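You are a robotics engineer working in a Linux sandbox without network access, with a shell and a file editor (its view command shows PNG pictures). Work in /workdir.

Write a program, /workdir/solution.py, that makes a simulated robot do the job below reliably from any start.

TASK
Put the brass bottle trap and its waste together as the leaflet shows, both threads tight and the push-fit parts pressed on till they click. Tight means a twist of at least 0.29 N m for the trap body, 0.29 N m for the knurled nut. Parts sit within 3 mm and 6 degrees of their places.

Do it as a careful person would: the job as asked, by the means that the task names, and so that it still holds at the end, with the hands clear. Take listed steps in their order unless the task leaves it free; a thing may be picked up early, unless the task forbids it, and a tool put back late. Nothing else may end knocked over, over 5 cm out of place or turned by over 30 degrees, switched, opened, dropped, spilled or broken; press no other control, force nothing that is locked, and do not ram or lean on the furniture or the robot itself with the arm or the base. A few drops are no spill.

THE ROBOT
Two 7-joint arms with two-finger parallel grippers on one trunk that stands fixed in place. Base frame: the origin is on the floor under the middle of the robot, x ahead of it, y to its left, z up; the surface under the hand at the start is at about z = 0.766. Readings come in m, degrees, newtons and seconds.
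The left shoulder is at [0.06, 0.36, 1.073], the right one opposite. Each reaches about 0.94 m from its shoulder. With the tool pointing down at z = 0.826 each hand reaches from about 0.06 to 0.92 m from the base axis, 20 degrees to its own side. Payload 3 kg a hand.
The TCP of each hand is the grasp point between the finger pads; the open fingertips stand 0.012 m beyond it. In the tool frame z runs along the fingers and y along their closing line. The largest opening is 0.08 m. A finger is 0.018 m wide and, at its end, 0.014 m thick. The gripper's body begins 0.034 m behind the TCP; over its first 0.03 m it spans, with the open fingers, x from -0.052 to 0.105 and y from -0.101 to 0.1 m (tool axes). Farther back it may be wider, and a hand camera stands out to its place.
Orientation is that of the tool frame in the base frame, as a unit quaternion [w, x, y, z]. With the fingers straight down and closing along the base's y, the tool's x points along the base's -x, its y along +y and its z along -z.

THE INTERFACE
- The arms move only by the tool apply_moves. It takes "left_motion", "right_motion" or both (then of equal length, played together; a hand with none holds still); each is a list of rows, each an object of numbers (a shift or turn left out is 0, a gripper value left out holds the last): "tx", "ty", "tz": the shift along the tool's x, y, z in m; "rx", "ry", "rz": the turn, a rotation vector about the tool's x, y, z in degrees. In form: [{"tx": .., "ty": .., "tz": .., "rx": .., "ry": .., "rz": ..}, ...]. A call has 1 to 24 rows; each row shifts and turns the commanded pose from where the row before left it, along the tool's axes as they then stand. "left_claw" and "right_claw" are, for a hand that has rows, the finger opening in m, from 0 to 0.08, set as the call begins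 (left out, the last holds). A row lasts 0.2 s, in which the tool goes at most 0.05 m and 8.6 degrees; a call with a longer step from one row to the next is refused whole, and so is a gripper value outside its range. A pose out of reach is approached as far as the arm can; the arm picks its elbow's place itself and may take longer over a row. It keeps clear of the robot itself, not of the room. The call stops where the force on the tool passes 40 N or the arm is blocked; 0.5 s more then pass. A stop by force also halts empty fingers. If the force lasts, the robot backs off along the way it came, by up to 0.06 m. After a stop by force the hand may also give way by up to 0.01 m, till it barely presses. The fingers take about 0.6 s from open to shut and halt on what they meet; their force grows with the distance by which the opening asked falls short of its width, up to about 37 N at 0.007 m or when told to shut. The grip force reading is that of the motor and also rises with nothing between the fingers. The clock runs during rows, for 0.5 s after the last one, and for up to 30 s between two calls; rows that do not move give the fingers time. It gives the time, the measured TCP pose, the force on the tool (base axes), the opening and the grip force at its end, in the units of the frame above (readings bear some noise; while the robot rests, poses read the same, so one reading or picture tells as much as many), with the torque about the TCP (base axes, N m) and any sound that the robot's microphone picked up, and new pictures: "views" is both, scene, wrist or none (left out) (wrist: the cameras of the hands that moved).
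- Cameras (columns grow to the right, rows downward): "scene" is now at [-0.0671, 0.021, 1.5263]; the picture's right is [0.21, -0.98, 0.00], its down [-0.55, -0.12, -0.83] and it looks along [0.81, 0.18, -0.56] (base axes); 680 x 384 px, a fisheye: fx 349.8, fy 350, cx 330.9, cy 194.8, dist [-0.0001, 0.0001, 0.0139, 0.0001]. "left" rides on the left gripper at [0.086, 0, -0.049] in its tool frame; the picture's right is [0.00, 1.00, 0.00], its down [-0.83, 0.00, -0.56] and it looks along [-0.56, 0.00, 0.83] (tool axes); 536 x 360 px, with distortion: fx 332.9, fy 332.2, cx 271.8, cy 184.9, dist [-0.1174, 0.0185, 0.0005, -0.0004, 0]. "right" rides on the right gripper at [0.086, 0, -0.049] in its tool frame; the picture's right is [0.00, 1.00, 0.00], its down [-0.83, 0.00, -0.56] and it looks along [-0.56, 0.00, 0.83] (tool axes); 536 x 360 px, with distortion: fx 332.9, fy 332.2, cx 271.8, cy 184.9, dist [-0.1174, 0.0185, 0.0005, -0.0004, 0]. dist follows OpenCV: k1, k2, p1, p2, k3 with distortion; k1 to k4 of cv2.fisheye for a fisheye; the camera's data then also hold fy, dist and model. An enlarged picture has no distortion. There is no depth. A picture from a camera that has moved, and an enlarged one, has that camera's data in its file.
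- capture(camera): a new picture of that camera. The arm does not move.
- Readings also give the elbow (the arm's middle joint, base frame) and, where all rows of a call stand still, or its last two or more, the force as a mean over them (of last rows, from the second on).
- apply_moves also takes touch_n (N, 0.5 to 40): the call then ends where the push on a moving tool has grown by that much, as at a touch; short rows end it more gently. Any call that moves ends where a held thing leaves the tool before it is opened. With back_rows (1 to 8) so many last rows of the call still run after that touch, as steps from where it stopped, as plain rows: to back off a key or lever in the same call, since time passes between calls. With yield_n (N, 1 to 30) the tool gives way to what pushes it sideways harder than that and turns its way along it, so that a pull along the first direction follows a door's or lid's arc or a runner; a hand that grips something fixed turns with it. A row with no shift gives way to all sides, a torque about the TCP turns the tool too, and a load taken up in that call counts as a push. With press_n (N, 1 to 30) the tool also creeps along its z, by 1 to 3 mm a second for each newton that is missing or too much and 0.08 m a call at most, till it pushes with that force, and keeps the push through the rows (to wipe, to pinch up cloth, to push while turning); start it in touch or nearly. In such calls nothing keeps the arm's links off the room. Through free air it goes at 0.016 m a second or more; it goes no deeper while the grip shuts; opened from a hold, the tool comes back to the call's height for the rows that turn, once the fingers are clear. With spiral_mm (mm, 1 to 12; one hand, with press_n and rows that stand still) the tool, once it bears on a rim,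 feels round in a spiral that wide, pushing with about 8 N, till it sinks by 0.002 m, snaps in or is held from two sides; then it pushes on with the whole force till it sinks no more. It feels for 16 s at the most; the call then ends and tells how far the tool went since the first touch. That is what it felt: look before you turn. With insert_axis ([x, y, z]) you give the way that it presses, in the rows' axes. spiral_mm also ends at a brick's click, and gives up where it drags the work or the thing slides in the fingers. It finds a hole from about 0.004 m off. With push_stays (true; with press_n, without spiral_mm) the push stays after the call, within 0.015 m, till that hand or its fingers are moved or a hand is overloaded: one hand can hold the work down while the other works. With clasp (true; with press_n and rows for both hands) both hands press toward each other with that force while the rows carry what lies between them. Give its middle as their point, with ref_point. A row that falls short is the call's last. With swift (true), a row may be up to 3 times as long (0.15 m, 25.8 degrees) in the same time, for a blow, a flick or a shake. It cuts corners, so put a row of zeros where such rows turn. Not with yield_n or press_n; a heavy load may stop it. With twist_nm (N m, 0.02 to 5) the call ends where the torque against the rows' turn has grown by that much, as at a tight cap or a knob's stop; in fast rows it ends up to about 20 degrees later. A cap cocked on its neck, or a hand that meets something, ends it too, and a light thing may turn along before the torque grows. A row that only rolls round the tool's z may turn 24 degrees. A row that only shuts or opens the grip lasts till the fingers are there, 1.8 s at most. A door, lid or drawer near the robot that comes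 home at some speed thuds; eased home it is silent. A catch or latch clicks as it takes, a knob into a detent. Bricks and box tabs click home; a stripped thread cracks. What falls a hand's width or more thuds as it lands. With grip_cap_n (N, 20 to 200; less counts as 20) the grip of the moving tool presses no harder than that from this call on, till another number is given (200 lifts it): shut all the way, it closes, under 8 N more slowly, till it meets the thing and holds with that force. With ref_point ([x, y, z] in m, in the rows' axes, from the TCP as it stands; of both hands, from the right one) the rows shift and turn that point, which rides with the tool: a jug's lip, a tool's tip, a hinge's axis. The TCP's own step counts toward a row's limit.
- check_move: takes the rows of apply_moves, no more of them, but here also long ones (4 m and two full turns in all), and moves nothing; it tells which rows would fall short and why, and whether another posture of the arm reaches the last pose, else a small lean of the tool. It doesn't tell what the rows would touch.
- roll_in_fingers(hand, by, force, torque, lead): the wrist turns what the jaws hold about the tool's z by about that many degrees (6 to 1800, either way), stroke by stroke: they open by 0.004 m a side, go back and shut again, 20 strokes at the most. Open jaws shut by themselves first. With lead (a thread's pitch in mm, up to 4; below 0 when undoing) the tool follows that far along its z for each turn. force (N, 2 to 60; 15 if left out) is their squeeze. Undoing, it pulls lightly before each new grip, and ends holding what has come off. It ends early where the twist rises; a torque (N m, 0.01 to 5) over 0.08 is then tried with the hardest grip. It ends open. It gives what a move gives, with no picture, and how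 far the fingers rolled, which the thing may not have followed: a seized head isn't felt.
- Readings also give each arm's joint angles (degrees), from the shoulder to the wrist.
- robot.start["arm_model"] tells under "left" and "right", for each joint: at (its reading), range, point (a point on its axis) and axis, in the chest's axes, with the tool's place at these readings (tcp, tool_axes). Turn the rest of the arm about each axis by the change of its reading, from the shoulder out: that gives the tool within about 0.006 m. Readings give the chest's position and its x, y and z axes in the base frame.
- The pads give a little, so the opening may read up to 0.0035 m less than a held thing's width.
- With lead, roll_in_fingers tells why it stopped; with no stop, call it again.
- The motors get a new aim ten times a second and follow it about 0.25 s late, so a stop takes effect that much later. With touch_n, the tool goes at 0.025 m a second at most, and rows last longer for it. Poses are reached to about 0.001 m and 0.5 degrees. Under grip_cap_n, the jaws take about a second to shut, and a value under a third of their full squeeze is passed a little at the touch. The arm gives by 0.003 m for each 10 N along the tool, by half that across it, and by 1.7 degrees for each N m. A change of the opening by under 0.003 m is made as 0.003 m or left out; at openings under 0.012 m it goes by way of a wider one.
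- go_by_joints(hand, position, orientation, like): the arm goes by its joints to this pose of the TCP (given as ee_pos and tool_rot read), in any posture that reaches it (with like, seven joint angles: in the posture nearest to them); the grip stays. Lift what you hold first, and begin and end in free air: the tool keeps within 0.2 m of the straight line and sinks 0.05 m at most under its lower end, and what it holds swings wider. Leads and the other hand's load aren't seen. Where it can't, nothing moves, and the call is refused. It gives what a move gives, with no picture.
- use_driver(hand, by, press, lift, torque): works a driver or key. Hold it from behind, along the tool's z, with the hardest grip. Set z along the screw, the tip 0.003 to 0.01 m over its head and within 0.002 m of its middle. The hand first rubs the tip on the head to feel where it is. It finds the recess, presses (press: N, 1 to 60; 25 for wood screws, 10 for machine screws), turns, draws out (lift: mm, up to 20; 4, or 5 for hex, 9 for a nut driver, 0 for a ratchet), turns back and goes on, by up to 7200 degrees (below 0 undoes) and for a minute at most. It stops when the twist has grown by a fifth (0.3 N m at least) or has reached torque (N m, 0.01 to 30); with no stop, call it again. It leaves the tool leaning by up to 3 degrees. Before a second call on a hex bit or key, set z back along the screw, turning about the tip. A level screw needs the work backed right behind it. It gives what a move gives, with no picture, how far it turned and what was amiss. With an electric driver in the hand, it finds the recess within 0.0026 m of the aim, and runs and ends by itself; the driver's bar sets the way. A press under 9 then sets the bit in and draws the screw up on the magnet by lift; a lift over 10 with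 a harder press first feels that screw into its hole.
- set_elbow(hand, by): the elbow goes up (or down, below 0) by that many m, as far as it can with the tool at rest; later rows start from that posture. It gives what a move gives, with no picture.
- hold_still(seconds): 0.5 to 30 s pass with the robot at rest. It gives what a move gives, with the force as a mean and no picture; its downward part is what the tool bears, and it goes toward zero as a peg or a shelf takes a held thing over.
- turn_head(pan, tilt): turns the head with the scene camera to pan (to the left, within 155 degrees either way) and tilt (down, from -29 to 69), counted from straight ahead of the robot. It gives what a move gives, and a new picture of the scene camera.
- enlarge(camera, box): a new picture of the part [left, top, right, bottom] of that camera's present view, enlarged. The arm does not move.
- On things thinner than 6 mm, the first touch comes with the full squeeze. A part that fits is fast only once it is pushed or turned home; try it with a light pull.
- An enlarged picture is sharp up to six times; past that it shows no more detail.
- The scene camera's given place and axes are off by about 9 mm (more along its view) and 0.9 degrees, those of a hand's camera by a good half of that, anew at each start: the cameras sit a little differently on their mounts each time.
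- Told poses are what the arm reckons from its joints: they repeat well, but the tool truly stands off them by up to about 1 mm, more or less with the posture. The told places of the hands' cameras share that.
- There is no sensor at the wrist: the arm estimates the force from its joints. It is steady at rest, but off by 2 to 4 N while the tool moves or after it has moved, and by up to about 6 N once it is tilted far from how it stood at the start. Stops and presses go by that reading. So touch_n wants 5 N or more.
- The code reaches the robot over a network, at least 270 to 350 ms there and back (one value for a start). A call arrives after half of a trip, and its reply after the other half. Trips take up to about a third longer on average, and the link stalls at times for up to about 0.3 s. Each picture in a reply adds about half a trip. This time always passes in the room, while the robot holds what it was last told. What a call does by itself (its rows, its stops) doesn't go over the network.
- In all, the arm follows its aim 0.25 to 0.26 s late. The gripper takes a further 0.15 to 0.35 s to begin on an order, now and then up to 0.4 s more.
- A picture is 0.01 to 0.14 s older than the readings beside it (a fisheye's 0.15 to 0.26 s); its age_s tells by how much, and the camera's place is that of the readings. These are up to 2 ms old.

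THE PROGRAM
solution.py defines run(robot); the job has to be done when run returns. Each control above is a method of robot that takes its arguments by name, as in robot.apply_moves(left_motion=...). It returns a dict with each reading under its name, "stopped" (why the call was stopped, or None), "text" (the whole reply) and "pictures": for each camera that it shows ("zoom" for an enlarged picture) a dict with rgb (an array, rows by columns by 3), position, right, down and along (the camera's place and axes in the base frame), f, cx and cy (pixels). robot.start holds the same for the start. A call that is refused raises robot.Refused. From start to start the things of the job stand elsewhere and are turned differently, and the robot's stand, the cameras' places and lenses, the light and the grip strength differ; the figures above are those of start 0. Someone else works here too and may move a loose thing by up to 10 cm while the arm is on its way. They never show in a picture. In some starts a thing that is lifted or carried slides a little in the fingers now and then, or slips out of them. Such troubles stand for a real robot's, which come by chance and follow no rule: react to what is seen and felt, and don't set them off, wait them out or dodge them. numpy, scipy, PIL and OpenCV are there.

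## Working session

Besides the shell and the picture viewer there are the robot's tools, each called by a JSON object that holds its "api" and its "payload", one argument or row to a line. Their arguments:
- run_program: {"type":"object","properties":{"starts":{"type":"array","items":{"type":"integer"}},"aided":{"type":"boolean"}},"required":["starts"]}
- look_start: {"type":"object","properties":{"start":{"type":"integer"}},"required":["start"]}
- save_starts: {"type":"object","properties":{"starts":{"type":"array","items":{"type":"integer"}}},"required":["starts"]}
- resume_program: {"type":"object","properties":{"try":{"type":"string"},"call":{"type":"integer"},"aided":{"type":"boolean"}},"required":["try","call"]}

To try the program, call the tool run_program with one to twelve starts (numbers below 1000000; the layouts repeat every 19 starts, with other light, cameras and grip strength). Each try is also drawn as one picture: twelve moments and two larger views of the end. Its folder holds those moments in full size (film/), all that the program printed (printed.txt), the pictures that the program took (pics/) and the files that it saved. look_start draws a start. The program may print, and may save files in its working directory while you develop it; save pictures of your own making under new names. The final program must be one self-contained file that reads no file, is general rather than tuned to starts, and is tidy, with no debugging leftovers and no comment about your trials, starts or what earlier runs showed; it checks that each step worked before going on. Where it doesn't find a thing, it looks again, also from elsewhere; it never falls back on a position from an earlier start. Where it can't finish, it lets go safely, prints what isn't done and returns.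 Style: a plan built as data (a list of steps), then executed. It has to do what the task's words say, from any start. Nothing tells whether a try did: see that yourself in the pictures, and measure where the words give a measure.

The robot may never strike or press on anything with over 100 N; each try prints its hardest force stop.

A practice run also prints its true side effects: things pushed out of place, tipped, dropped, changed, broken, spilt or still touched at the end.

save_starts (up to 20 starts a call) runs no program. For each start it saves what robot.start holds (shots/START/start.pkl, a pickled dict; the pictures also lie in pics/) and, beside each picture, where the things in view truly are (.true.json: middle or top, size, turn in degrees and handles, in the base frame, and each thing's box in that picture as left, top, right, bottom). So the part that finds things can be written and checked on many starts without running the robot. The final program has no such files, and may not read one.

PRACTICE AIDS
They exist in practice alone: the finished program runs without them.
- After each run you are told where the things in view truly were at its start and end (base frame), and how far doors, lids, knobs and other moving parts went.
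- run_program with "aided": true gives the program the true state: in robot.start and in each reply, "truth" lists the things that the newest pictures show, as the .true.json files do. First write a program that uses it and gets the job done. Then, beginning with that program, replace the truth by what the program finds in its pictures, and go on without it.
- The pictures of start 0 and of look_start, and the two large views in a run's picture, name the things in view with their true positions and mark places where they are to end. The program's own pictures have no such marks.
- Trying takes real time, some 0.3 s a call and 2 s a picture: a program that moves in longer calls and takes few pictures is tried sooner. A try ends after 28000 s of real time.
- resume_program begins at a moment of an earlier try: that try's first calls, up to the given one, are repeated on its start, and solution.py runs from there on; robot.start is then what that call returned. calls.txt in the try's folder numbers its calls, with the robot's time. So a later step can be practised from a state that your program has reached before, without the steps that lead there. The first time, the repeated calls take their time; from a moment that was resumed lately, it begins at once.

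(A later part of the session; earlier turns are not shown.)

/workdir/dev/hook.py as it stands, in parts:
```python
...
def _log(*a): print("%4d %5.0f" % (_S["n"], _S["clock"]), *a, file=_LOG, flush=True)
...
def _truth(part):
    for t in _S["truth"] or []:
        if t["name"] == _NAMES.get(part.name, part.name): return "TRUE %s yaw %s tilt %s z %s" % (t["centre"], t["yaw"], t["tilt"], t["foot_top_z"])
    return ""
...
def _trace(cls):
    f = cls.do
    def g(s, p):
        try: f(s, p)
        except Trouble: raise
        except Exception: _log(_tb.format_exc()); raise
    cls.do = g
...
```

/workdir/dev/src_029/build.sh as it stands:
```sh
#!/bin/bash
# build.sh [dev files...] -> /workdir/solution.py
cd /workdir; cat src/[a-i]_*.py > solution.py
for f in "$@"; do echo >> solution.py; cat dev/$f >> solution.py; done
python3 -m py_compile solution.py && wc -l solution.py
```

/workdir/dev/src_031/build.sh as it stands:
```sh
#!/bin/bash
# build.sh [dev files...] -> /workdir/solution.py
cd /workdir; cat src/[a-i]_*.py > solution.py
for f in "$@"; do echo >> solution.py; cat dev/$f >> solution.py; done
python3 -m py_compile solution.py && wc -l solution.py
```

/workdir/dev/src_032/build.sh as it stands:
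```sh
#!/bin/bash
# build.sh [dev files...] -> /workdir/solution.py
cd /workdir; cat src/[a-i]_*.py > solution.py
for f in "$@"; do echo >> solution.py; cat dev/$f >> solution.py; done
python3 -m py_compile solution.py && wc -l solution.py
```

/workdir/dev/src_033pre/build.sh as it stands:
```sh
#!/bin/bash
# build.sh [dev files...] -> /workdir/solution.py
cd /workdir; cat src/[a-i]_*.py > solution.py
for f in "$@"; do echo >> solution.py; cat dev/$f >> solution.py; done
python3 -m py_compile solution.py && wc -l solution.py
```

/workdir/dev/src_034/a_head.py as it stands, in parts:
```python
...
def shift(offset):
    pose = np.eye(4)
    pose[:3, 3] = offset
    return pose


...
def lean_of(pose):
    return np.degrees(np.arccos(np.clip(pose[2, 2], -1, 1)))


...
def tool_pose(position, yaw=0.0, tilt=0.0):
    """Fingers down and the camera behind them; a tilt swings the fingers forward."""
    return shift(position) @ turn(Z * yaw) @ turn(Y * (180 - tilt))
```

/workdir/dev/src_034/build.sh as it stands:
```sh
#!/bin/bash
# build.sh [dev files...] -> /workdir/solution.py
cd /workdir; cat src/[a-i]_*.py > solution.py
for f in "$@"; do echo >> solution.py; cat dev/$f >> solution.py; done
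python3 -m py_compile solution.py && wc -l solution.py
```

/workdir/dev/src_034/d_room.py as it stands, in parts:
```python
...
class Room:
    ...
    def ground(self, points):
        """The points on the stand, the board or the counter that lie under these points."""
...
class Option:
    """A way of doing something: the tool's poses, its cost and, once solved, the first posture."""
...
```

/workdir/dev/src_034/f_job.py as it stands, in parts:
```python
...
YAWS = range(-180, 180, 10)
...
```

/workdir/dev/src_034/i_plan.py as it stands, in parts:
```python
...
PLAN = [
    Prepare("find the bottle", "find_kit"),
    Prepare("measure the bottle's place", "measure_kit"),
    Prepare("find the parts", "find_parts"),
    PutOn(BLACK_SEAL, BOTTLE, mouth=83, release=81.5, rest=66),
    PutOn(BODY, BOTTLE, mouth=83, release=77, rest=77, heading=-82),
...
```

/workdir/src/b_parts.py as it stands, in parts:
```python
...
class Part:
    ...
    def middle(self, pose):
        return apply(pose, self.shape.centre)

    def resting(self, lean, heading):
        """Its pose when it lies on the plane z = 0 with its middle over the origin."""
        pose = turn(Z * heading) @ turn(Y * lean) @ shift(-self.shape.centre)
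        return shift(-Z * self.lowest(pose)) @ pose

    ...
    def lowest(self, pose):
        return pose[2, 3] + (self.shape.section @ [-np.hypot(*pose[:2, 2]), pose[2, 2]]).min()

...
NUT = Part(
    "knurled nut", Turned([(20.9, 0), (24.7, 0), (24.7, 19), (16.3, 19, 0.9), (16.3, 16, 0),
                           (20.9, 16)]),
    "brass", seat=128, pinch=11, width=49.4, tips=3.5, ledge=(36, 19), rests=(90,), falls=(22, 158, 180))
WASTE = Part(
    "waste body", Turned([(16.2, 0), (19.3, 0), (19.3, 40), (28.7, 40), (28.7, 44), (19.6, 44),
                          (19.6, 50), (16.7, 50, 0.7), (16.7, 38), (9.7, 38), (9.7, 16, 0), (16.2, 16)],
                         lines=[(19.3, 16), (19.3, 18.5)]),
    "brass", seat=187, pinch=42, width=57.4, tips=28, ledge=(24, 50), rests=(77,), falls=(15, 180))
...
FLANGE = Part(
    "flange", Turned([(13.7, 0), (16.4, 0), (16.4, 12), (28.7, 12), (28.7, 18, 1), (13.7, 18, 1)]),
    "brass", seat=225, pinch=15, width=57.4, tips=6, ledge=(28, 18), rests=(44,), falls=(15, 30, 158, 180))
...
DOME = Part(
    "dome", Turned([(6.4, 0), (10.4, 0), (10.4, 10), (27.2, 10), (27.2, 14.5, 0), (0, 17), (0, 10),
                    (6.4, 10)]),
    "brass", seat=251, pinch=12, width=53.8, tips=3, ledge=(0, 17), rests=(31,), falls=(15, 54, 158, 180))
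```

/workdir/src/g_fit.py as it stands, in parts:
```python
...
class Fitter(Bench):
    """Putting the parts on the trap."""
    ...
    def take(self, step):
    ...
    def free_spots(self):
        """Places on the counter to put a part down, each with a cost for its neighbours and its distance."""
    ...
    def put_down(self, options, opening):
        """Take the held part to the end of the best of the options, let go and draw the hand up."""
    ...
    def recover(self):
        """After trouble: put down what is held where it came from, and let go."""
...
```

```bash
cd /workdir; cat > dev/flip.py <<'E'
# ================================================================ development: turn a part upside down, then take it
_turn0 = Fitter.turn_over
def _flip_it(s, grip):
    room, hand = s.room, s.hand
    part, held = hand.load
    options = []
    for (spot, cost), yaw, rise in itertools.product(s.free_spots(), YAWS[::2], (0.004, 0.012, 0.02, 0.03)):
        tool = tool_pose(spot, yaw, -88)
        down = shift(Z * (spot[2] + rise - part.lowest(tool @ held))) @ tool
        options.append(Option(cost + rise / 0.004, [shift(Z * 0.05) @ down, down]))
    pose = s.put_down(options, grip.opening) @ held
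    _log("PRINT DEV flipped at lean", lean_of(pose))
    room.loose[part] = shift(room.ground(part.middle(pose))) @ part.resting(180, 0)
    return True
@dataclass
class _Flip:
    step: object
    words: str
    first: bool = True
    def do(t, s):
        global UPTURNED
        if t.first:
            t.first = False
            UPTURNED = -1; Fitter.turn_over = _flip_it
        _log("TRUTH", _truth(t.step.part))
        try: s.take(t.step)
        finally: UPTURNED = 120; Fitter.turn_over = _turn0
        _log("PRINT DEV taken"); s.recover(); s.origin, s.failed_grips = None, []
_trace(_Flip)
_LIMIT = 520
TRIES = 5
_by = {q.part: q for q in _steps}
_c = [DOME, NUT, FLANGE, WASTE] if _seed % 2 else [FLANGE, WASTE, DOME, NUT]
PLAN[:] = PLAN[:3] + [_Flip(_by[q], "flip the %s 0" % q.name.replace(" ", "_")) for q in _c] + PLAN[-1:]
E
src/build.sh hook.py tort.py flip.py; cp -r src dev/src_035
```

```text
2175 solution.py
```

{"api": "run_program", "payload": {
  "starts": [311,312],
  "aided": true
}}

```text
start 311: the program ran to its end; ended at 522 s after 191 calls; force stops 0; side effects: none; picture: runs/035_start311/film.png
truly, at the start (base frame, m): black seal middle [0.528, 0.16, 0.785], turned -90.0 degrees; inlet tube middle [0.758, 0.135, 0.83], turned -90.0 degrees; blue washer middle [0.605, 0.17, 0.786], turned -90.0 degrees; white seal middle [0.533, -0.19, 0.786], turned -90.0 degrees; hair catcher middle [0.618, -0.09, 0.793], turned -90.0 degrees; trap body middle [0.683, 0.174, 0.808], turned -90.0 degrees; knurled nut middle [0.62, -0.165, 0.784], turned -90.0 degrees; waste body middle [0.533, -0.1, 0.8], turned -90.0 degrees; waste flange middle [0.533, -0.28, 0.784], turned -90.0 degrees; waste dome middle [0.62, -0.255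, 0.783], turned -90.0 degrees; lid middle [0.6, 0.36, 0.814], turned -90.0 degrees; bottle trap leaflet middle [0.735, -0.135, 0.923], turned -90.0 degrees; wad of toilet paper middle [0.624, 0.278, 0.785], turned 121.0 degrees; wad of toilet paper middle [0.53, 0.288, 0.783], turned 8.0 degrees; face cream jar middle [0.6, 0.36, 0.791], turned -90.0 degrees; salts scoop middle [0.715, 0.38, 0.781], turned 85.0 degrees
truly, at the end (base frame, m): black seal middle [0.528, 0.16, 0.785], turned -90.0 degrees; inlet tube middle [0.758, 0.135, 0.83], turned -90.0 degrees; blue washer middle [0.605, 0.17, 0.786], turned -90.0 degrees; white seal middle [0.533, -0.19, 0.786], turned -90.0 degrees; hair catcher middle [0.618, -0.09, 0.793], turned -90.0 degrees; trap body middle [0.683, 0.174, 0.808], turned -90.0 degrees; knurled nut middle [0.62, -0.162, 0.784], turned -90.0 degrees; waste body middle [0.463, -0.12, 0.795], turned -114.0 degrees; waste flange middle [0.533, -0.28, 0.784], turned -90.0 degrees; waste dome middle [0.383, -0.174, 0.774], turned -150.0 degrees; lid middle [0.6, 0.36, 0.814], turned -90.0 degrees; wad of toilet paper middle [0.53, 0.288, 0.783], turned 8.0 degrees; face cream jar middle [0.6, 0.36, 0.791], turned -90.0 degrees; wad of toilet paper middle [0.624, 0.278, 0.785], turned 121.0 degrees; toothbrush middle [0.52, 0.43, 0.774], turned 92.0 degrees; nail brush middle [0.62, 0.51, 0.783], turned -100.0 degrees
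truly, parts that move: bench door turns from 0 (shut) to 100 (open) degrees: 0 at the start, 0 to 0 on the way, 0 at the end; top centre drawer slides from 0 (shut) to 420 (open) mm: 0 at the start, 0 to 0 on the way, 0 at the end
Trying to flip the dome 0: it first had to be moved to where the fingers can get round it
Trying to flip the knurled_nut 0: neither hand can get there
Trying to flip the flange 0: neither hand can get there
Trying to flip the waste_body 0: it first had to be moved to where the fingers can get round it
DEV TIME LIMIT

start 312: the program ran to its end; ended at 453 s after 181 calls; force stops 0; side effects: none; picture: runs/035_start312/film.png
truly, at the start (base frame, m): black seal middle [0.578, 0.21, 0.785], turned -90.0 degrees; inlet tube middle [0.808, 0.185, 0.83], turned -90.0 degrees; blue washer middle [0.655, 0.22, 0.786], turned -90.0 degrees; white seal middle [0.583, -0.14, 0.786], turned -90.0 degrees; hair catcher middle [0.668, -0.04, 0.793], turned -90.0 degrees; trap body middle [0.733, 0.224, 0.808], turned -90.0 degrees; knurled nut middle [0.67, -0.115, 0.784], turned -90.0 degrees; waste body middle [0.583, -0.05, 0.8], turned -90.0 degrees; waste flange middle [0.583, -0.23, 0.784], turned -90.0 degrees; waste dome middle [0.67, -0.205, 0.783], turned -90.0 degrees; wad of toilet paper middle [0.58, 0.338, 0.783], turned 8.0 degrees; lid middle [0.65, 0.41, 0.814], turned -90.0 degrees; wad of toilet paper middle [0.674, 0.328, 0.785], turned 121.0 degrees; face cream jar middle [0.65, 0.41, 0.791], turned -90.0 degrees; bottle trap leaflet middle [0.785, -0.085, 0.923], turned -90.0 degrees; toothbrush middle [0.57, 0.48, 0.774], turned 92.0 degrees
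truly, at the end (base frame, m): black seal middle [0.578, 0.21, 0.785], turned -90.0 degrees; inlet tube middle [0.808, 0.185, 0.83], turned -90.0 degrees; blue washer middle [0.655, 0.22, 0.786], turned -90.0 degrees; white seal middle [0.583, -0.14, 0.786], turned -90.0 degrees; hair catcher middle [0.668, -0.04, 0.793], turned -90.0 degrees; trap body middle [0.733, 0.224, 0.808], turned -90.0 degrees; knurled nut middle [0.671, -0.114, 0.784], turned -90.0 degrees; waste body middle [0.456, 0.055, 0.791], turned -140.0 degrees; waste flange middle [0.584, -0.23, 0.784], turned -90.0 degrees; waste dome middle [0.455, -0.107, 0.774], turned 150.0 degrees; toothbrush middle [0.57, 0.48, 0.774], turned 92.0 degrees; wad of toilet paper middle [0.58, 0.338, 0.783], turned 8.0 degrees; lid middle [0.65, 0.41, 0.814], turned -90.0 degrees; face cream jar middle [0.65, 0.41, 0.791], turned -90.0 degrees
truly, parts that move: bench door turns from 0 (shut) to 100 (open) degrees: 0 at the start, 0 to 0 on the way, 0 at the end; top centre drawer slides from 0 (shut) to 420 (open) mm: 0 at the start, 0 to 0 on the way, 0 at the end
Trying to flip the flange 0: neither hand can get there
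Trying to flip the waste_body 0: it first had to be moved to where the fingers can get round it
Trying to flip the dome 0: it first had to be moved to where the fingers can get round it
Trying to flip the knurled_nut 0: neither hand can get there
```

```bash
cd /workdir; for r in 035_start311 035_start312; do echo == $r; grep -E "PRINT|=====|EXAMINE|TRUTH|REFUSED" runs/$r/log.txt | cut -c1-250 | sed -n 4,80p; done
```

```text
== 035_start311
  36    80 ===== 3 flip the dome 0 cpu 95 real 238
  36    80 TRUTH TRUE [0.62, -0.255, 0.783] yaw -90.0 tilt 0 z [0.775, 0.792]
  40   118 EXAMINE dome 0.78 0.79 mid [ 621.26 -254.63  783.3 ] lean 0.0 head 0.0 foot 774.8 TRUE [0.62, -0.255, 0.783] yaw -90.0 tilt 0 z [0.775, 0.792]
  42   120 EXAMINE dome 0.75 0.76 mid [ 621.06 -254.94  783.3 ] lean 0.0 head 0.0 foot 774.8 TRUE [0.62, -0.255, 0.783] yaw -90.0 tilt 0 z [0.775, 0.792]
  53   143 PRINT DEV flipped at lean 88.00000000000003
  53   143 PRINT Trying to flip the dome 0: it first had to be moved to where the fingers can get round it
  53   143 TRUTH TRUE [0.383, -0.174, 0.774] yaw -150.0 tilt 0 z [0.766, 0.783]
  60   159 EXAMINE dome 0.11 0.14 0.75 0.19 0.75 0.77 0.19 0.42 mid [ 381.46 -173.87  774.3 ] lean 0.0 head 0.0 foot 765.8 TRUE [0.383, -0.174, 0.774] yaw -150.0 tilt 0 z [0.766, 0.783]
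  62   168 EXAMINE dome 0.75 0.77 mid [ 381.71 -173.84  774.3 ] lean 0.0 head 0.0 foot 765.8 TRUE [0.383, -0.174, 0.774] yaw -150.0 tilt 0 z [0.766, 0.783]
  64   170 EXAMINE dome 0.77 0.80 mid [ 382.07 -173.6   774.3 ] lean 0.0 head 0.0 foot 765.8 TRUE [0.383, -0.174, 0.774] yaw -150.0 tilt 0 z [0.766, 0.783]
  68   177 PRINT DEV taken
  72   188 ===== 4 flip the knurled_nut 0 cpu 109 real 413
  72   188 TRUTH TRUE [0.62, -0.165, 0.784] yaw -90.0 tilt 0 z [0.775, 0.794]
  75   192 EXAMINE knurled nut 0.72 0.74 mid [ 618.83 -164.48  784.3 ] lean 0.0 head 0.0 foot 774.8 TRUE [0.62, -0.165, 0.784] yaw -90.0 tilt 0 z [0.775, 0.794]
  77   195 EXAMINE knurled nut 0.73 0.75 mid [ 618.68 -164.28  784.3 ] lean 0.0 head 0.0 foot 774.8 TRUE [0.62, -0.165, 0.784] yaw -90.0 tilt 0 z [0.775, 0.794]
  81   204 PRINT Trying to flip the knurled_nut 0: neither hand can get there
  85   217 TRUTH TRUE [0.62, -0.164, 0.784] yaw -90.0 tilt 0 z [0.775, 0.794]
  88   224 EXAMINE knurled nut 0.73 0.75 mid [ 618.99 -163.11  784.3 ] lean 0.0 head 0.0 foot 774.8 TRUE [0.62, -0.164, 0.784] yaw -90.0 tilt 0 z [0.775, 0.794]
  90   226 EXAMINE knurled nut 0.74 0.76 mid [ 618.25 -162.79  784.3 ] lean 0.0 head 0.0 foot 774.8 TRUE [0.62, -0.164, 0.784] yaw -90.0 tilt 0 z [0.775, 0.794]
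  94   234 PRINT DEV taken
  98   244 ===== 5 flip the flange 0 cpu 120 real 534
  98   244 TRUTH TRUE [0.533, -0.28, 0.784] yaw -90.0 tilt 0 z [0.775, 0.793]
 101   249 EXAMINE flange 0.66 0.66 mid [ 531.82 -279.84  783.8 ] lean 0.0 head 0.0 foot 774.8 TRUE [0.533, -0.28, 0.784] yaw -90.0 tilt 0 z [0.775, 0.793]
 103   252 EXAMINE flange 0.61 0.63 mid [ 531.17 -279.13  783.8 ] lean 0.0 head 0.0 foot 774.8 TRUE [0.533, -0.28, 0.784] yaw -90.0 tilt 0 z [0.775, 0.793]
 107   261 PRINT Trying to flip the flange 0: neither hand can get there
 111   273 TRUTH TRUE [0.533, -0.28, 0.784] yaw -90.0 tilt 0 z [0.775, 0.793]
 117   288 EXAMINE flange 0.67 0.68 mid [ 533.8  -279.2   783.78] lean 0.0 head 0.0 foot 774.8 TRUE [0.533, -0.28, 0.784] yaw -90.0 tilt 0 z [0.775, 0.793]
 119   291 EXAMINE flange 0.65 0.67 mid [ 533.41 -279.58  783.78] lean 0.0 head 0.0 foot 774.8 TRUE [0.533, -0.28, 0.784] yaw -90.0 tilt 0 z [0.775, 0.793]
 123   298 PRINT DEV taken
 128   310 ===== 6 flip the waste_body 0 cpu 131 real 659
 128   310 TRUTH TRUE [0.533, -0.1, 0.8] yaw -90.0 tilt 0 z [0.775, 0.825]
 134   319 EXAMINE waste body 0.60 0.61 mid [532.97 -99.56 799.8 ] lean 0.0 head 0.0 foot 774.8 TRUE [0.533, -0.1, 0.8] yaw -90.0 tilt 0 z [0.775, 0.825]
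 136   321 EXAMINE waste body 0.61 0.63 mid [533.56 -99.4  799.8 ] lean 0.0 head 0.0 foot 774.8 TRUE [0.533, -0.1, 0.8] yaw -90.0 tilt 0 z [0.775, 0.825]
 148   350 PRINT DEV flipped at lean 108.00000000000003
 148   350 PRINT Trying to flip the waste_body 0: it first had to be moved to where the fingers can get round it
 148   350 TRUTH TRUE [0.454, -0.069, 0.791] yaw -169.0 tilt 77 z [0.746, 0.835]
 154   361 EXAMINE waste body 0.08 0.10 None TRUE [0.456, -0.068, 0.79] yaw -170.0 tilt 77 z [0.745, 0.835]
 164   406 EXAMINE waste body 0.33 0.32 0.33 0.36 0.23 0.36 0.36 0.33 0.32 0.23 0.25 None TRUE [0.463, -0.12, 0.795] yaw -114.0 tilt 164 z [0.761, 0.83]
 174   452 EXAMINE waste body 0.29 0.37 0.39 0.40 0.28 0.28 0.40 0.37 0.39 0.40 0.28 0.31 None TRUE [0.463, -0.12, 0.795] yaw -114.0 tilt 164 z [0.761, 0.83]
 189   514 EXAMINE waste body 0.19 0.22 0.39 0.34 0.18 0.39 0.44 0.34 0.46 0.18 0.24 None TRUE [0.463, -0.12, 0.795] yaw -114.0 tilt 164 z [0.761, 0.83]
 191   522 PRINT DEV TIME LIMIT
== 035_start312
  36    78 ===== 3 flip the flange 0 cpu 91 real 238
  36    78 TRUTH TRUE [0.583, -0.23, 0.784] yaw -90.0 tilt 0 z [0.775, 0.793]
  40   116 EXAMINE flange 0.65 0.65 mid [ 585.18 -230.22  783.9 ] lean 0.0 head 0.0 foot 774.9 TRUE [0.583, -0.23, 0.784] yaw -90.0 tilt 0 z [0.775, 0.793]
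  42   118 EXAMINE flange 0.62 0.62 mid [ 584.81 -230.04  783.9 ] lean 0.0 head 0.0 foot 774.9 TRUE [0.583, -0.23, 0.784] yaw -90.0 tilt 0 z [0.775, 0.793]
  46   127 PRINT Trying to flip the flange 0: neither hand can get there
  50   140 TRUTH TRUE [0.584, -0.229, 0.784] yaw -90.0 tilt 0 z [0.775, 0.793]
  53   147 EXAMINE flange 0.69 0.70 mid [ 585.1  -229.38  783.88] lean 0.0 head 0.0 foot 774.9 TRUE [0.584, -0.229, 0.784] yaw -90.0 tilt 0 z [0.775, 0.793]
  55   150 EXAMINE flange 0.68 0.67 mid [ 585.29 -228.84  783.88] lean 0.0 head 0.0 foot 774.9 TRUE [0.584, -0.229, 0.784] yaw -90.0 tilt 0 z [0.775, 0.793]
  59   157 PRINT DEV taken
  63   168 ===== 4 flip the waste_body 0 cpu 100 real 384
  63   168 TRUTH TRUE [0.583, -0.05, 0.8] yaw -90.0 tilt 0 z [0.775, 0.825]
  67   174 EXAMINE waste body 0.59 0.59 mid [584.69 -49.96 799.9 ] lean 0.0 head 0.0 foot 774.9 TRUE [0.583, -0.05, 0.8] yaw -90.0 tilt 0 z [0.775, 0.825]
  69   176 EXAMINE waste body 0.58 0.59 mid [584.21 -49.86 799.9 ] lean 0.0 head 0.0 foot 774.9 TRUE [0.583, -0.05, 0.8] yaw -90.0 tilt 0 z [0.775, 0.825]
  81   204 PRINT DEV flipped at lean 108.00000000000003
  81   204 PRINT Trying to flip the waste_body 0: it first had to be moved to where the fingers can get round it
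  81   204 TRUTH TRUE [0.455, 0.054, 0.791] yaw -140.0 tilt 0 z [0.766, 0.816]
  87   216 EXAMINE waste body 0.15 0.18 None TRUE [0.455, 0.054, 0.791] yaw -140.0 tilt 0 z [0.766, 0.816]
  98   260 EXAMINE waste body 0.61 0.63 mid [456.32  53.81 790.9 ] lean 0.0 head 0.0 foot 765.9 TRUE [0.455, 0.054, 0.791] yaw -140.0 tilt 0 z [0.766, 0.816]
 100   262 EXAMINE waste body 0.62 0.63 mid [456.18  54.32 790.9 ] lean 0.0 head 0.0 foot 765.9 TRUE [0.455, 0.054, 0.791] yaw -140.0 tilt 0 z [0.766, 0.816]
 104   269 PRINT DEV taken
 108   280 ===== 5 flip the dome 0 cpu 180 real 645
 108   280 TRUTH TRUE [0.67, -0.205, 0.783] yaw -90.0 tilt 0 z [0.775, 0.792]
 114   292 EXAMINE dome 0.75 0.78 mid [ 670.94 -204.78  783.4 ] lean 0.0 head 0.0 foot 774.9 TRUE [0.67, -0.205, 0.783] yaw -90.0 tilt 0 z [0.775, 0.792]
 116   294 EXAMINE dome 0.72 0.73 mid [ 671.08 -204.8   783.4 ] lean 0.0 head 0.0 foot 774.9 TRUE [0.67, -0.205, 0.783] yaw -90.0 tilt 0 z [0.775, 0.792]
 128   318 PRINT DEV flipped at lean 88.00000000000003
 128   318 PRINT Trying to flip the dome 0: it first had to be moved to where the fingers can get round it
 128   318 TRUTH TRUE [0.454, -0.108, 0.774] yaw 150.0 tilt 0 z [0.766, 0.783]
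 134   330 EXAMINE dome 0.16 0.14 None TRUE [0.454, -0.108, 0.774] yaw 150.0 tilt 0 z [0.766, 0.783]
 144   374 EXAMINE dome 0.74 0.76 mid [ 456.   -108.91  774.4 ] lean 0.0 head 0.0 foot 765.9 TRUE [0.454, -0.108, 0.774] yaw 150.0 tilt 0 z [0.766, 0.783]
 146   376 EXAMINE dome 0.77 0.79 mid [ 455.76 -108.55  774.4 ] lean 0.0 head 0.0 foot 765.9 TRUE [0.454, -0.108, 0.774] yaw 150.0 tilt 0 z [0.766, 0.783]
 150   384 PRINT DEV taken
 154   394 ===== 6 flip the knurled_nut 0 cpu 270 real 896
 154   394 TRUTH TRUE [0.67, -0.115, 0.784] yaw -90.0 tilt 0 z [0.775, 0.794]
 156   398 EXAMINE knurled nut 0.63 0.68 mid [ 672.34 -115.35  784.4 ] lean 0.0 head 0.0 foot 774.9 TRUE [0.67, -0.115, 0.784] yaw -90.0 tilt 0 z [0.775, 0.794]
 158   400 EXAMINE knurled nut 0.66 0.66 mid [ 671.45 -114.91  784.4 ] lean 0.0 head 0.0 foot 774.9 TRUE [0.67, -0.115, 0.784] yaw -90.0 tilt 0 z [0.775, 0.794]
 162   409 PRINT Trying to flip the knurled_nut 0: neither hand can get there
 166   420 TRUTH TRUE [0.671, -0.114, 0.784] yaw -90.0 tilt 0 z [0.775, 0.794]
 169   427 EXAMINE knurled nut 0.70 0.73 mid [ 672.98 -114.07  784.38] lean 0.0 head 0.0 foot 774.9 TRUE [0.671, -0.114, 0.784] yaw -90.0 tilt 0 z [0.775, 0.794]
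 171   429 EXAMINE knurled nut 0.70 0.74 mid [ 672.55 -113.92  784.38] lean 0.0 head 0.0 foot 774.9 TRUE [0.671, -0.114, 0.784] yaw -90.0 tilt 0 z [0.775, 0.794]
 175   437 PRINT DEV taken
 179   447 ===== 7 take the hands clear cpu 279 real 991
```

```bash
cd /workdir; sed -i 's/YAWS\[::2\], (0.004, 0.012, 0.02, 0.03))/YAWS[::2], np.arange(0.004, 0.05, 0.008))/' src/g_fit.py; cat src/a_head.py; sed -n 200,290p src/c_vision.py; cat src/e_hand.py
```

```text
"""Put the brass bottle trap and its waste together as the leaflet shows.

The job is the list PLAN at the end of this file. Every part is found by fitting its
outline to the camera pictures, and every arm pose is checked for reach and clearance
before the arm goes there. Lengths are in m unless marked mm, angles are in degrees,
and a pose is a 4 x 4 matrix in the base frame.
"""
import itertools
from contextlib import suppress
from dataclasses import dataclass, replace

import cv2
import numpy as np
from scipy.optimize import least_squares
from scipy.spatial.transform import Rotation

MM = 0.001
X, Y, Z = np.eye(3)


class Trouble(Exception):
    """A step did not work; it may be tried again."""


# ---------------------------------------------------------------- poses

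def shift(offset):
    pose = np.eye(4)
    pose[:3, 3] = offset
    return pose


def turn(rotation, about=(0, 0, 0)):
    """The turn by a rotation vector about a point."""
    pose = np.eye(4)
    pose[:3, :3] = Rotation.from_rotvec(rotation, degrees=True).as_matrix()
    pose[:3, 3] = about - pose[:3, :3] @ about
    return pose


def apply(pose, points):
    return (points.reshape(-1, 3) @ pose[:3, :3].T + pose[:3, 3]).reshape(points.shape)


def inverse(pose):
    return np.linalg.inv(pose)


def unit(vector):
    return vector / np.linalg.norm(vector, axis=-1, keepdims=True)


def rotation_of(pose):
    return Rotation.from_matrix(pose[:3, :3]).as_rotvec(degrees=True)


def lean_of(pose):
    return np.degrees(np.arccos(np.clip(pose[2, 2], -1, 1)))


def heading_of(vector):
    return np.degrees(np.arctan2(vector[1], vector[0]))


def wrapped(angle):
    return (angle + 180) % 360 - 180


def tool_pose(position, yaw=0.0, tilt=0.0):
    """Fingers down and the camera behind them; a tilt swings the fingers forward."""
    return shift(position) @ turn(Z * yaw) @ turn(Y * (180 - tilt))


    on = view.share(mask, points[:, None]) * seen
    return on.reshape(len(poses), -1).sum(axis=1) / (seen.reshape(len(poses), -1).sum(axis=1) + len(skin) / 20)


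def scan(view, part, spots, mask, leans):
    """Fits of the part, at rest with one of the leans, at those spots where the mask suits it."""
    gaps = cv2.distanceTransform(1 - mask, cv2.DIST_L2, 3)
    if len(spots):
        middles = spots + Z * part.shape.height / 3
        spots = spots[view.share(gaps < scale_of(view, part, spots.mean(axis=0)), middles[:, None]) > 0]
    if not len(spots):
        return []
    rough, skin = [], np.vstack([apply(pose, shape.skin(part.shape.reach / 6))
                                 for shape, pose in part.solids(np.eye(4)) if shape is not STAND])
    for lean in leans:
        for heading in range(0, 360, 20) if lean % 180 or part.extras else [0]:
            rest = part.resting(lean, heading)
            sample = shift(spots.mean(axis=0)) @ rest
            seen = apply(rest, skin[unhidden(view, apply(sample, skin), part.solids(sample))])
            seen = seen[::len(seen) // 30 + 1]
            fills = view.share(gaps < 1.5, spots[:, None] + seen[::5])
            fills[fills > 0.3] = view.share(gaps < 1.5, spots[fills > 0.3, None] + seen)
            for i in peaks(spots, fills):
                blur = blurs_for(view, part, spots[i])[0]
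                score, pose = search(view, part, shift(spots[i]) @ rest, level(0.008), blur)
                if score * fills[i] > 0.25 and not edge_on(view, part, pose):
                    rough.append((evidence(view, part, score * fills[i], pose), pose, fills[i]))
    hits = []
    for _, pose, fill in unlike(part, rough, 8, 0.02, 35):
        score, pose = fit(view, part, pose, lying_freely(part, pose, 0.004))
        if not edge_on(view, part, pose):
            propped = bool(part.hooks) and lean_of(pose) > 45  # a ring seldom stays that steep
            hits.append((score * fill ** 0.5 * (1 - 0.15 * propped), pose))
    return sorted(hits, key=lambda hit: -evidence(view, part, *hit))


def edge_on(view, part, pose):
    """Whether a flat part would show only its edge, for which any straight edge can be taken."""
    return part.shape.height < 0.01 and abs(unit(part.middle(pose) - view.eye) @ pose[:3, 2]) < 0.25


def unlike(part, hits, count, distance, angle):
    """The best few of the hits (each a score, then a pose) of which no two are alike."""
    best = []
    for hit in sorted(hits, key=lambda hit: -hit[0]):
        if len(best) < count and not any(agree(part, hit[1], other[1], distance, angle) for other in best):
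            best.append(hit)
    return best


def agree(part, one, other, distance, angle=11):
    """Whether two poses of a part are alike."""
    ways = (0, 2) if part.extras else (2,)
    return (np.linalg.norm(part.middle(one) - part.middle(other)) < distance
            and all(one[:3, way] @ other[:3, way] > np.cos(np.radians(angle)) for way in ways))


def lying_freely(part, pose, span):
    """The freedoms of a part that rests on a level surface."""
    return level(span) + ([swing(Z, 12)] if 10 < lean_of(pose) < 170 or part.extras else [])


def peaks(spots, fills):
    """The indices of the best filled spots, well apart from each other."""
    fills = fills.copy()
    while fills.max() > 0.6:
        best = fills.argmax()
        fills[np.linalg.norm(spots - spots[best], axis=1) < 0.03] = 0
        yield best


def calibrate(sightings, guess):
    """A camera's error on its mount and the place of a point, from sightings of that point.

    A sighting is the told pose of the camera and where the point was seen in its frame.
    """
    def correction(unknowns):
        return shift(unknowns[:3] * MM) @ turn(unknowns[3:6])

    def misses(unknowns):
        point = guess + unknowns[6:] * MM
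        rows = [unknowns[:3] / 30, unknowns[3:6] / 3]
        for told, seen in sightings:
            miss = (apply(inverse(told @ correction(unknowns)), point) - seen) / MM
            rows.append(miss - 0.7 * unit(seen) * (miss @ unit(seen)))
        return np.concatenate(rows)

    result = least_squares(misses, np.zeros(9))
    return correction(result.x), guess + result.x[6:] * MM, abs(result.fun[6:]).max() * MM


# ---------------------------------------------------------------- cameras and hands

ROW = "tx", "ty", "tz", "rx", "ry", "rz"
STAGE = 50, 60, 45, 60, 35, 50, 150  # the most that each joint turns in one call


class Camera:
    def __init__(self, robot, name):
        self.robot, self.name = robot, name
        self.lens = robot.start["pictures"][name]
        image = self.lens["rgb"] + 3.0
        self.grey = np.percentile(image[..., 2] / image[..., 0], 70)
        self.correction = np.eye(4)

    def look(self, pose, points):
        """An enlarged picture of the points, from the camera at a pose."""
        local = apply(inverse(pose), points)
        across = np.hypot(local[:, :1], local[:, 1:2]) + 1e-9
        reach = np.minimum(np.arctan2(across, local[:, 2:]), 1.2)
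        if self.lens["model"] != "fisheye":
            reach = reach + reach ** 3 / 4
        pixels = [self.lens["cx"], self.lens["cy"]] + self.lens["f"] * reach * local[:, :2] / across
        size = np.array(self.lens["rgb"].shape[1::-1])
        low = np.clip(pixels.min(axis=0), 0, size - 60)
        high = np.clip(pixels.max(axis=0), low + 60, size)
        reply = self.robot.enlarge(camera=self.name, box=[int(edge) for edge in (*low, *high)])
        return View(reply["pictures"]["zoom"], self.correction, self.grey)


class Hand:
    """One arm with its gripper and camera. It keeps track of the pose last asked of it."""

    def __init__(self, robot, side, sounds):
        self.robot, self.side, self.sounds, self.reply = robot, side, sounds, robot.start
        chest = shift(robot.start["chest position"])
        chest[:3, :3] = np.array(robot.start["chest axes"]).T
        self.arm = Arm(robot.start["arm_model"][side], chest)
        self.camera = Camera(robot, side)
        self.mount = inverse(self.measured) @ camera_pose(self.camera.lens)
        self.rest = tool_pose([0.33, 0.41 if side == "left" else -0.41, 1.08])
        self.pose = self.measured
        self.opening = self.grasped = self.reading("gripper_width")
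        self.load = None

    def reading(self, name):
        return np.array(self.reply[f"{self.side}_{name}"], float)

    @property
    def measured(self):
        pose = shift(self.reading("ee_pos"))
        pose[:3, :3] = Rotation.from_quat(np.roll(self.reading("tool_rot"), -1)).as_matrix()
        return pose

    @property
    def yaw(self):
        return wrapped(heading_of(self.pose[:3, 1]) - 90)

    @property
    def joints(self):
        return self.reading("joint angles")

    def solids(self):
        """The fingers, and the part between them, as things that hide others."""
        held = self.load[0].solids(self.load[1]) if self.load else []
        return [(shape, self.measured @ pose) for shape, pose in fingers(self.reading("gripper_width")) + held]

    def balls(self):
        return hand_balls(self.reading("gripper_width"), self.load)

    def look(self, centres, radius):
        """An enlarged picture of one or more points and what lies within a radius of them."""
        camera = self.measured @ self.mount
        around = radius * circle(1, 0.3) @ camera[:3, :3].T
        return self.camera.look(camera, np.vstack([centre + around for centre in np.atleast_2d(centres)]))

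    def note(self, reply, goal, guarded=False):
        """Take in the reply to a move. Tells whether a guard ended it; other stops are trouble."""
        self.reply, stop = reply, reply["stopped"] or ""
        self.sounds += [line for line in reply["text"].splitlines() if line.startswith("heard")]
        way, measured = goal[:3, 3] - self.pose[:3, 3], self.measured
        if "row's line" in stop and way.any():
            goal = shift(unit(way) * (unit(way) @ (measured - goal)[:3, 3])) @ goal
        elif stop or np.linalg.norm((measured - goal)[:3, 3]) > 0.015:
            goal = measured
        self.pose = goal
        if self.load and ("left the tool" in stop or self.reading("gripper_width") < self.grasped / 3):
            self.load = None
            raise Trouble("it slipped out of the fingers")
        if stop and not guarded:
            raise Trouble(f"the {self.side} hand was stopped: {stop}")
        return bool(stop)

    def play(self, poses, **options):
        """Go through the poses, one row each. Tells whether a guard ended the move."""
        for first in range(0, len(poses), 24):
            rows, goal = [], self.pose
            for pose in poses[first:first + 24]:
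                step = inverse(goal) @ pose
                way, rotation = step[:3, 3].round(4), rotation_of(step).round(1)
                rows.append(dict(zip(ROW, np.r_[way, rotation].tolist())))
                goal = goal @ shift(way) @ turn(rotation)
            reply = self.robot.apply_moves(**{f"{self.side}_motion": rows}, **options)
            if self.note(reply, goal, "spiral_mm" in options or "touch_n" in options):
                return True
        return False

    def glide(self, goal, step=0.04, **options):
        """Go straight to a pose, in rows of at most a step."""
        way, rotation = (goal - self.pose)[:3, 3], rotation_of(goal @ inverse(self.pose))
        count = int(max(np.linalg.norm(way) / step, np.linalg.norm(rotation) / 8)) + 1
        return self.play([shift(way * share) @ turn(rotation * share, self.pose[:3, 3]) @ self.pose
                          for share in np.arange(1, count + 1) / count], **options)

    def feel(self, goal, force, step=0.002):
        """Go toward a pose till something resists with a force. Tells whether something did."""
        before = None
        while self.glide(goal, step, touch_n=force):
            if before is not None and np.linalg.norm(self.measured[:3, 3] - before) < MM:
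                return True
            before = self.measured[:3, 3]
        return False

    def swing_to(self, goal, joints):
        """Go to a pose by the joints, in stages so short that the arm keeps to the way that was checked."""
        count = int((abs(joints - self.joints) / STAGE).max()) + 1
        postures = np.linspace(self.joints, joints, count + 1)[1:]
        for pose, posture in zip([*self.arm.forward(postures)[0][:-1], goal], postures):
            rotation = np.roll(Rotation.from_matrix(pose[:3, :3]).as_quat(), 1)
            self.note(self.robot.go_by_joints(hand=self.side, position=pose[:3, 3].tolist(),
                                              orientation=rotation.tolist(), like=posture.tolist()), pose)

    def open(self, width):
        self.load = None
        if abs(width - self.opening) > MM:
            self.opening = width
            self.play([self.pose], **{f"{self.side}_claw": float(width)})

    def shut(self, force=200):
        """Shut the fingers, and give the width of what they hold."""
        self.opening = 0.0
        self.play([self.pose], grip_cap_n=force, **{f"{self.side}_claw": 0.0})
        self.grasped = float(self.reading("gripper_width"))
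        return self.grasped
```

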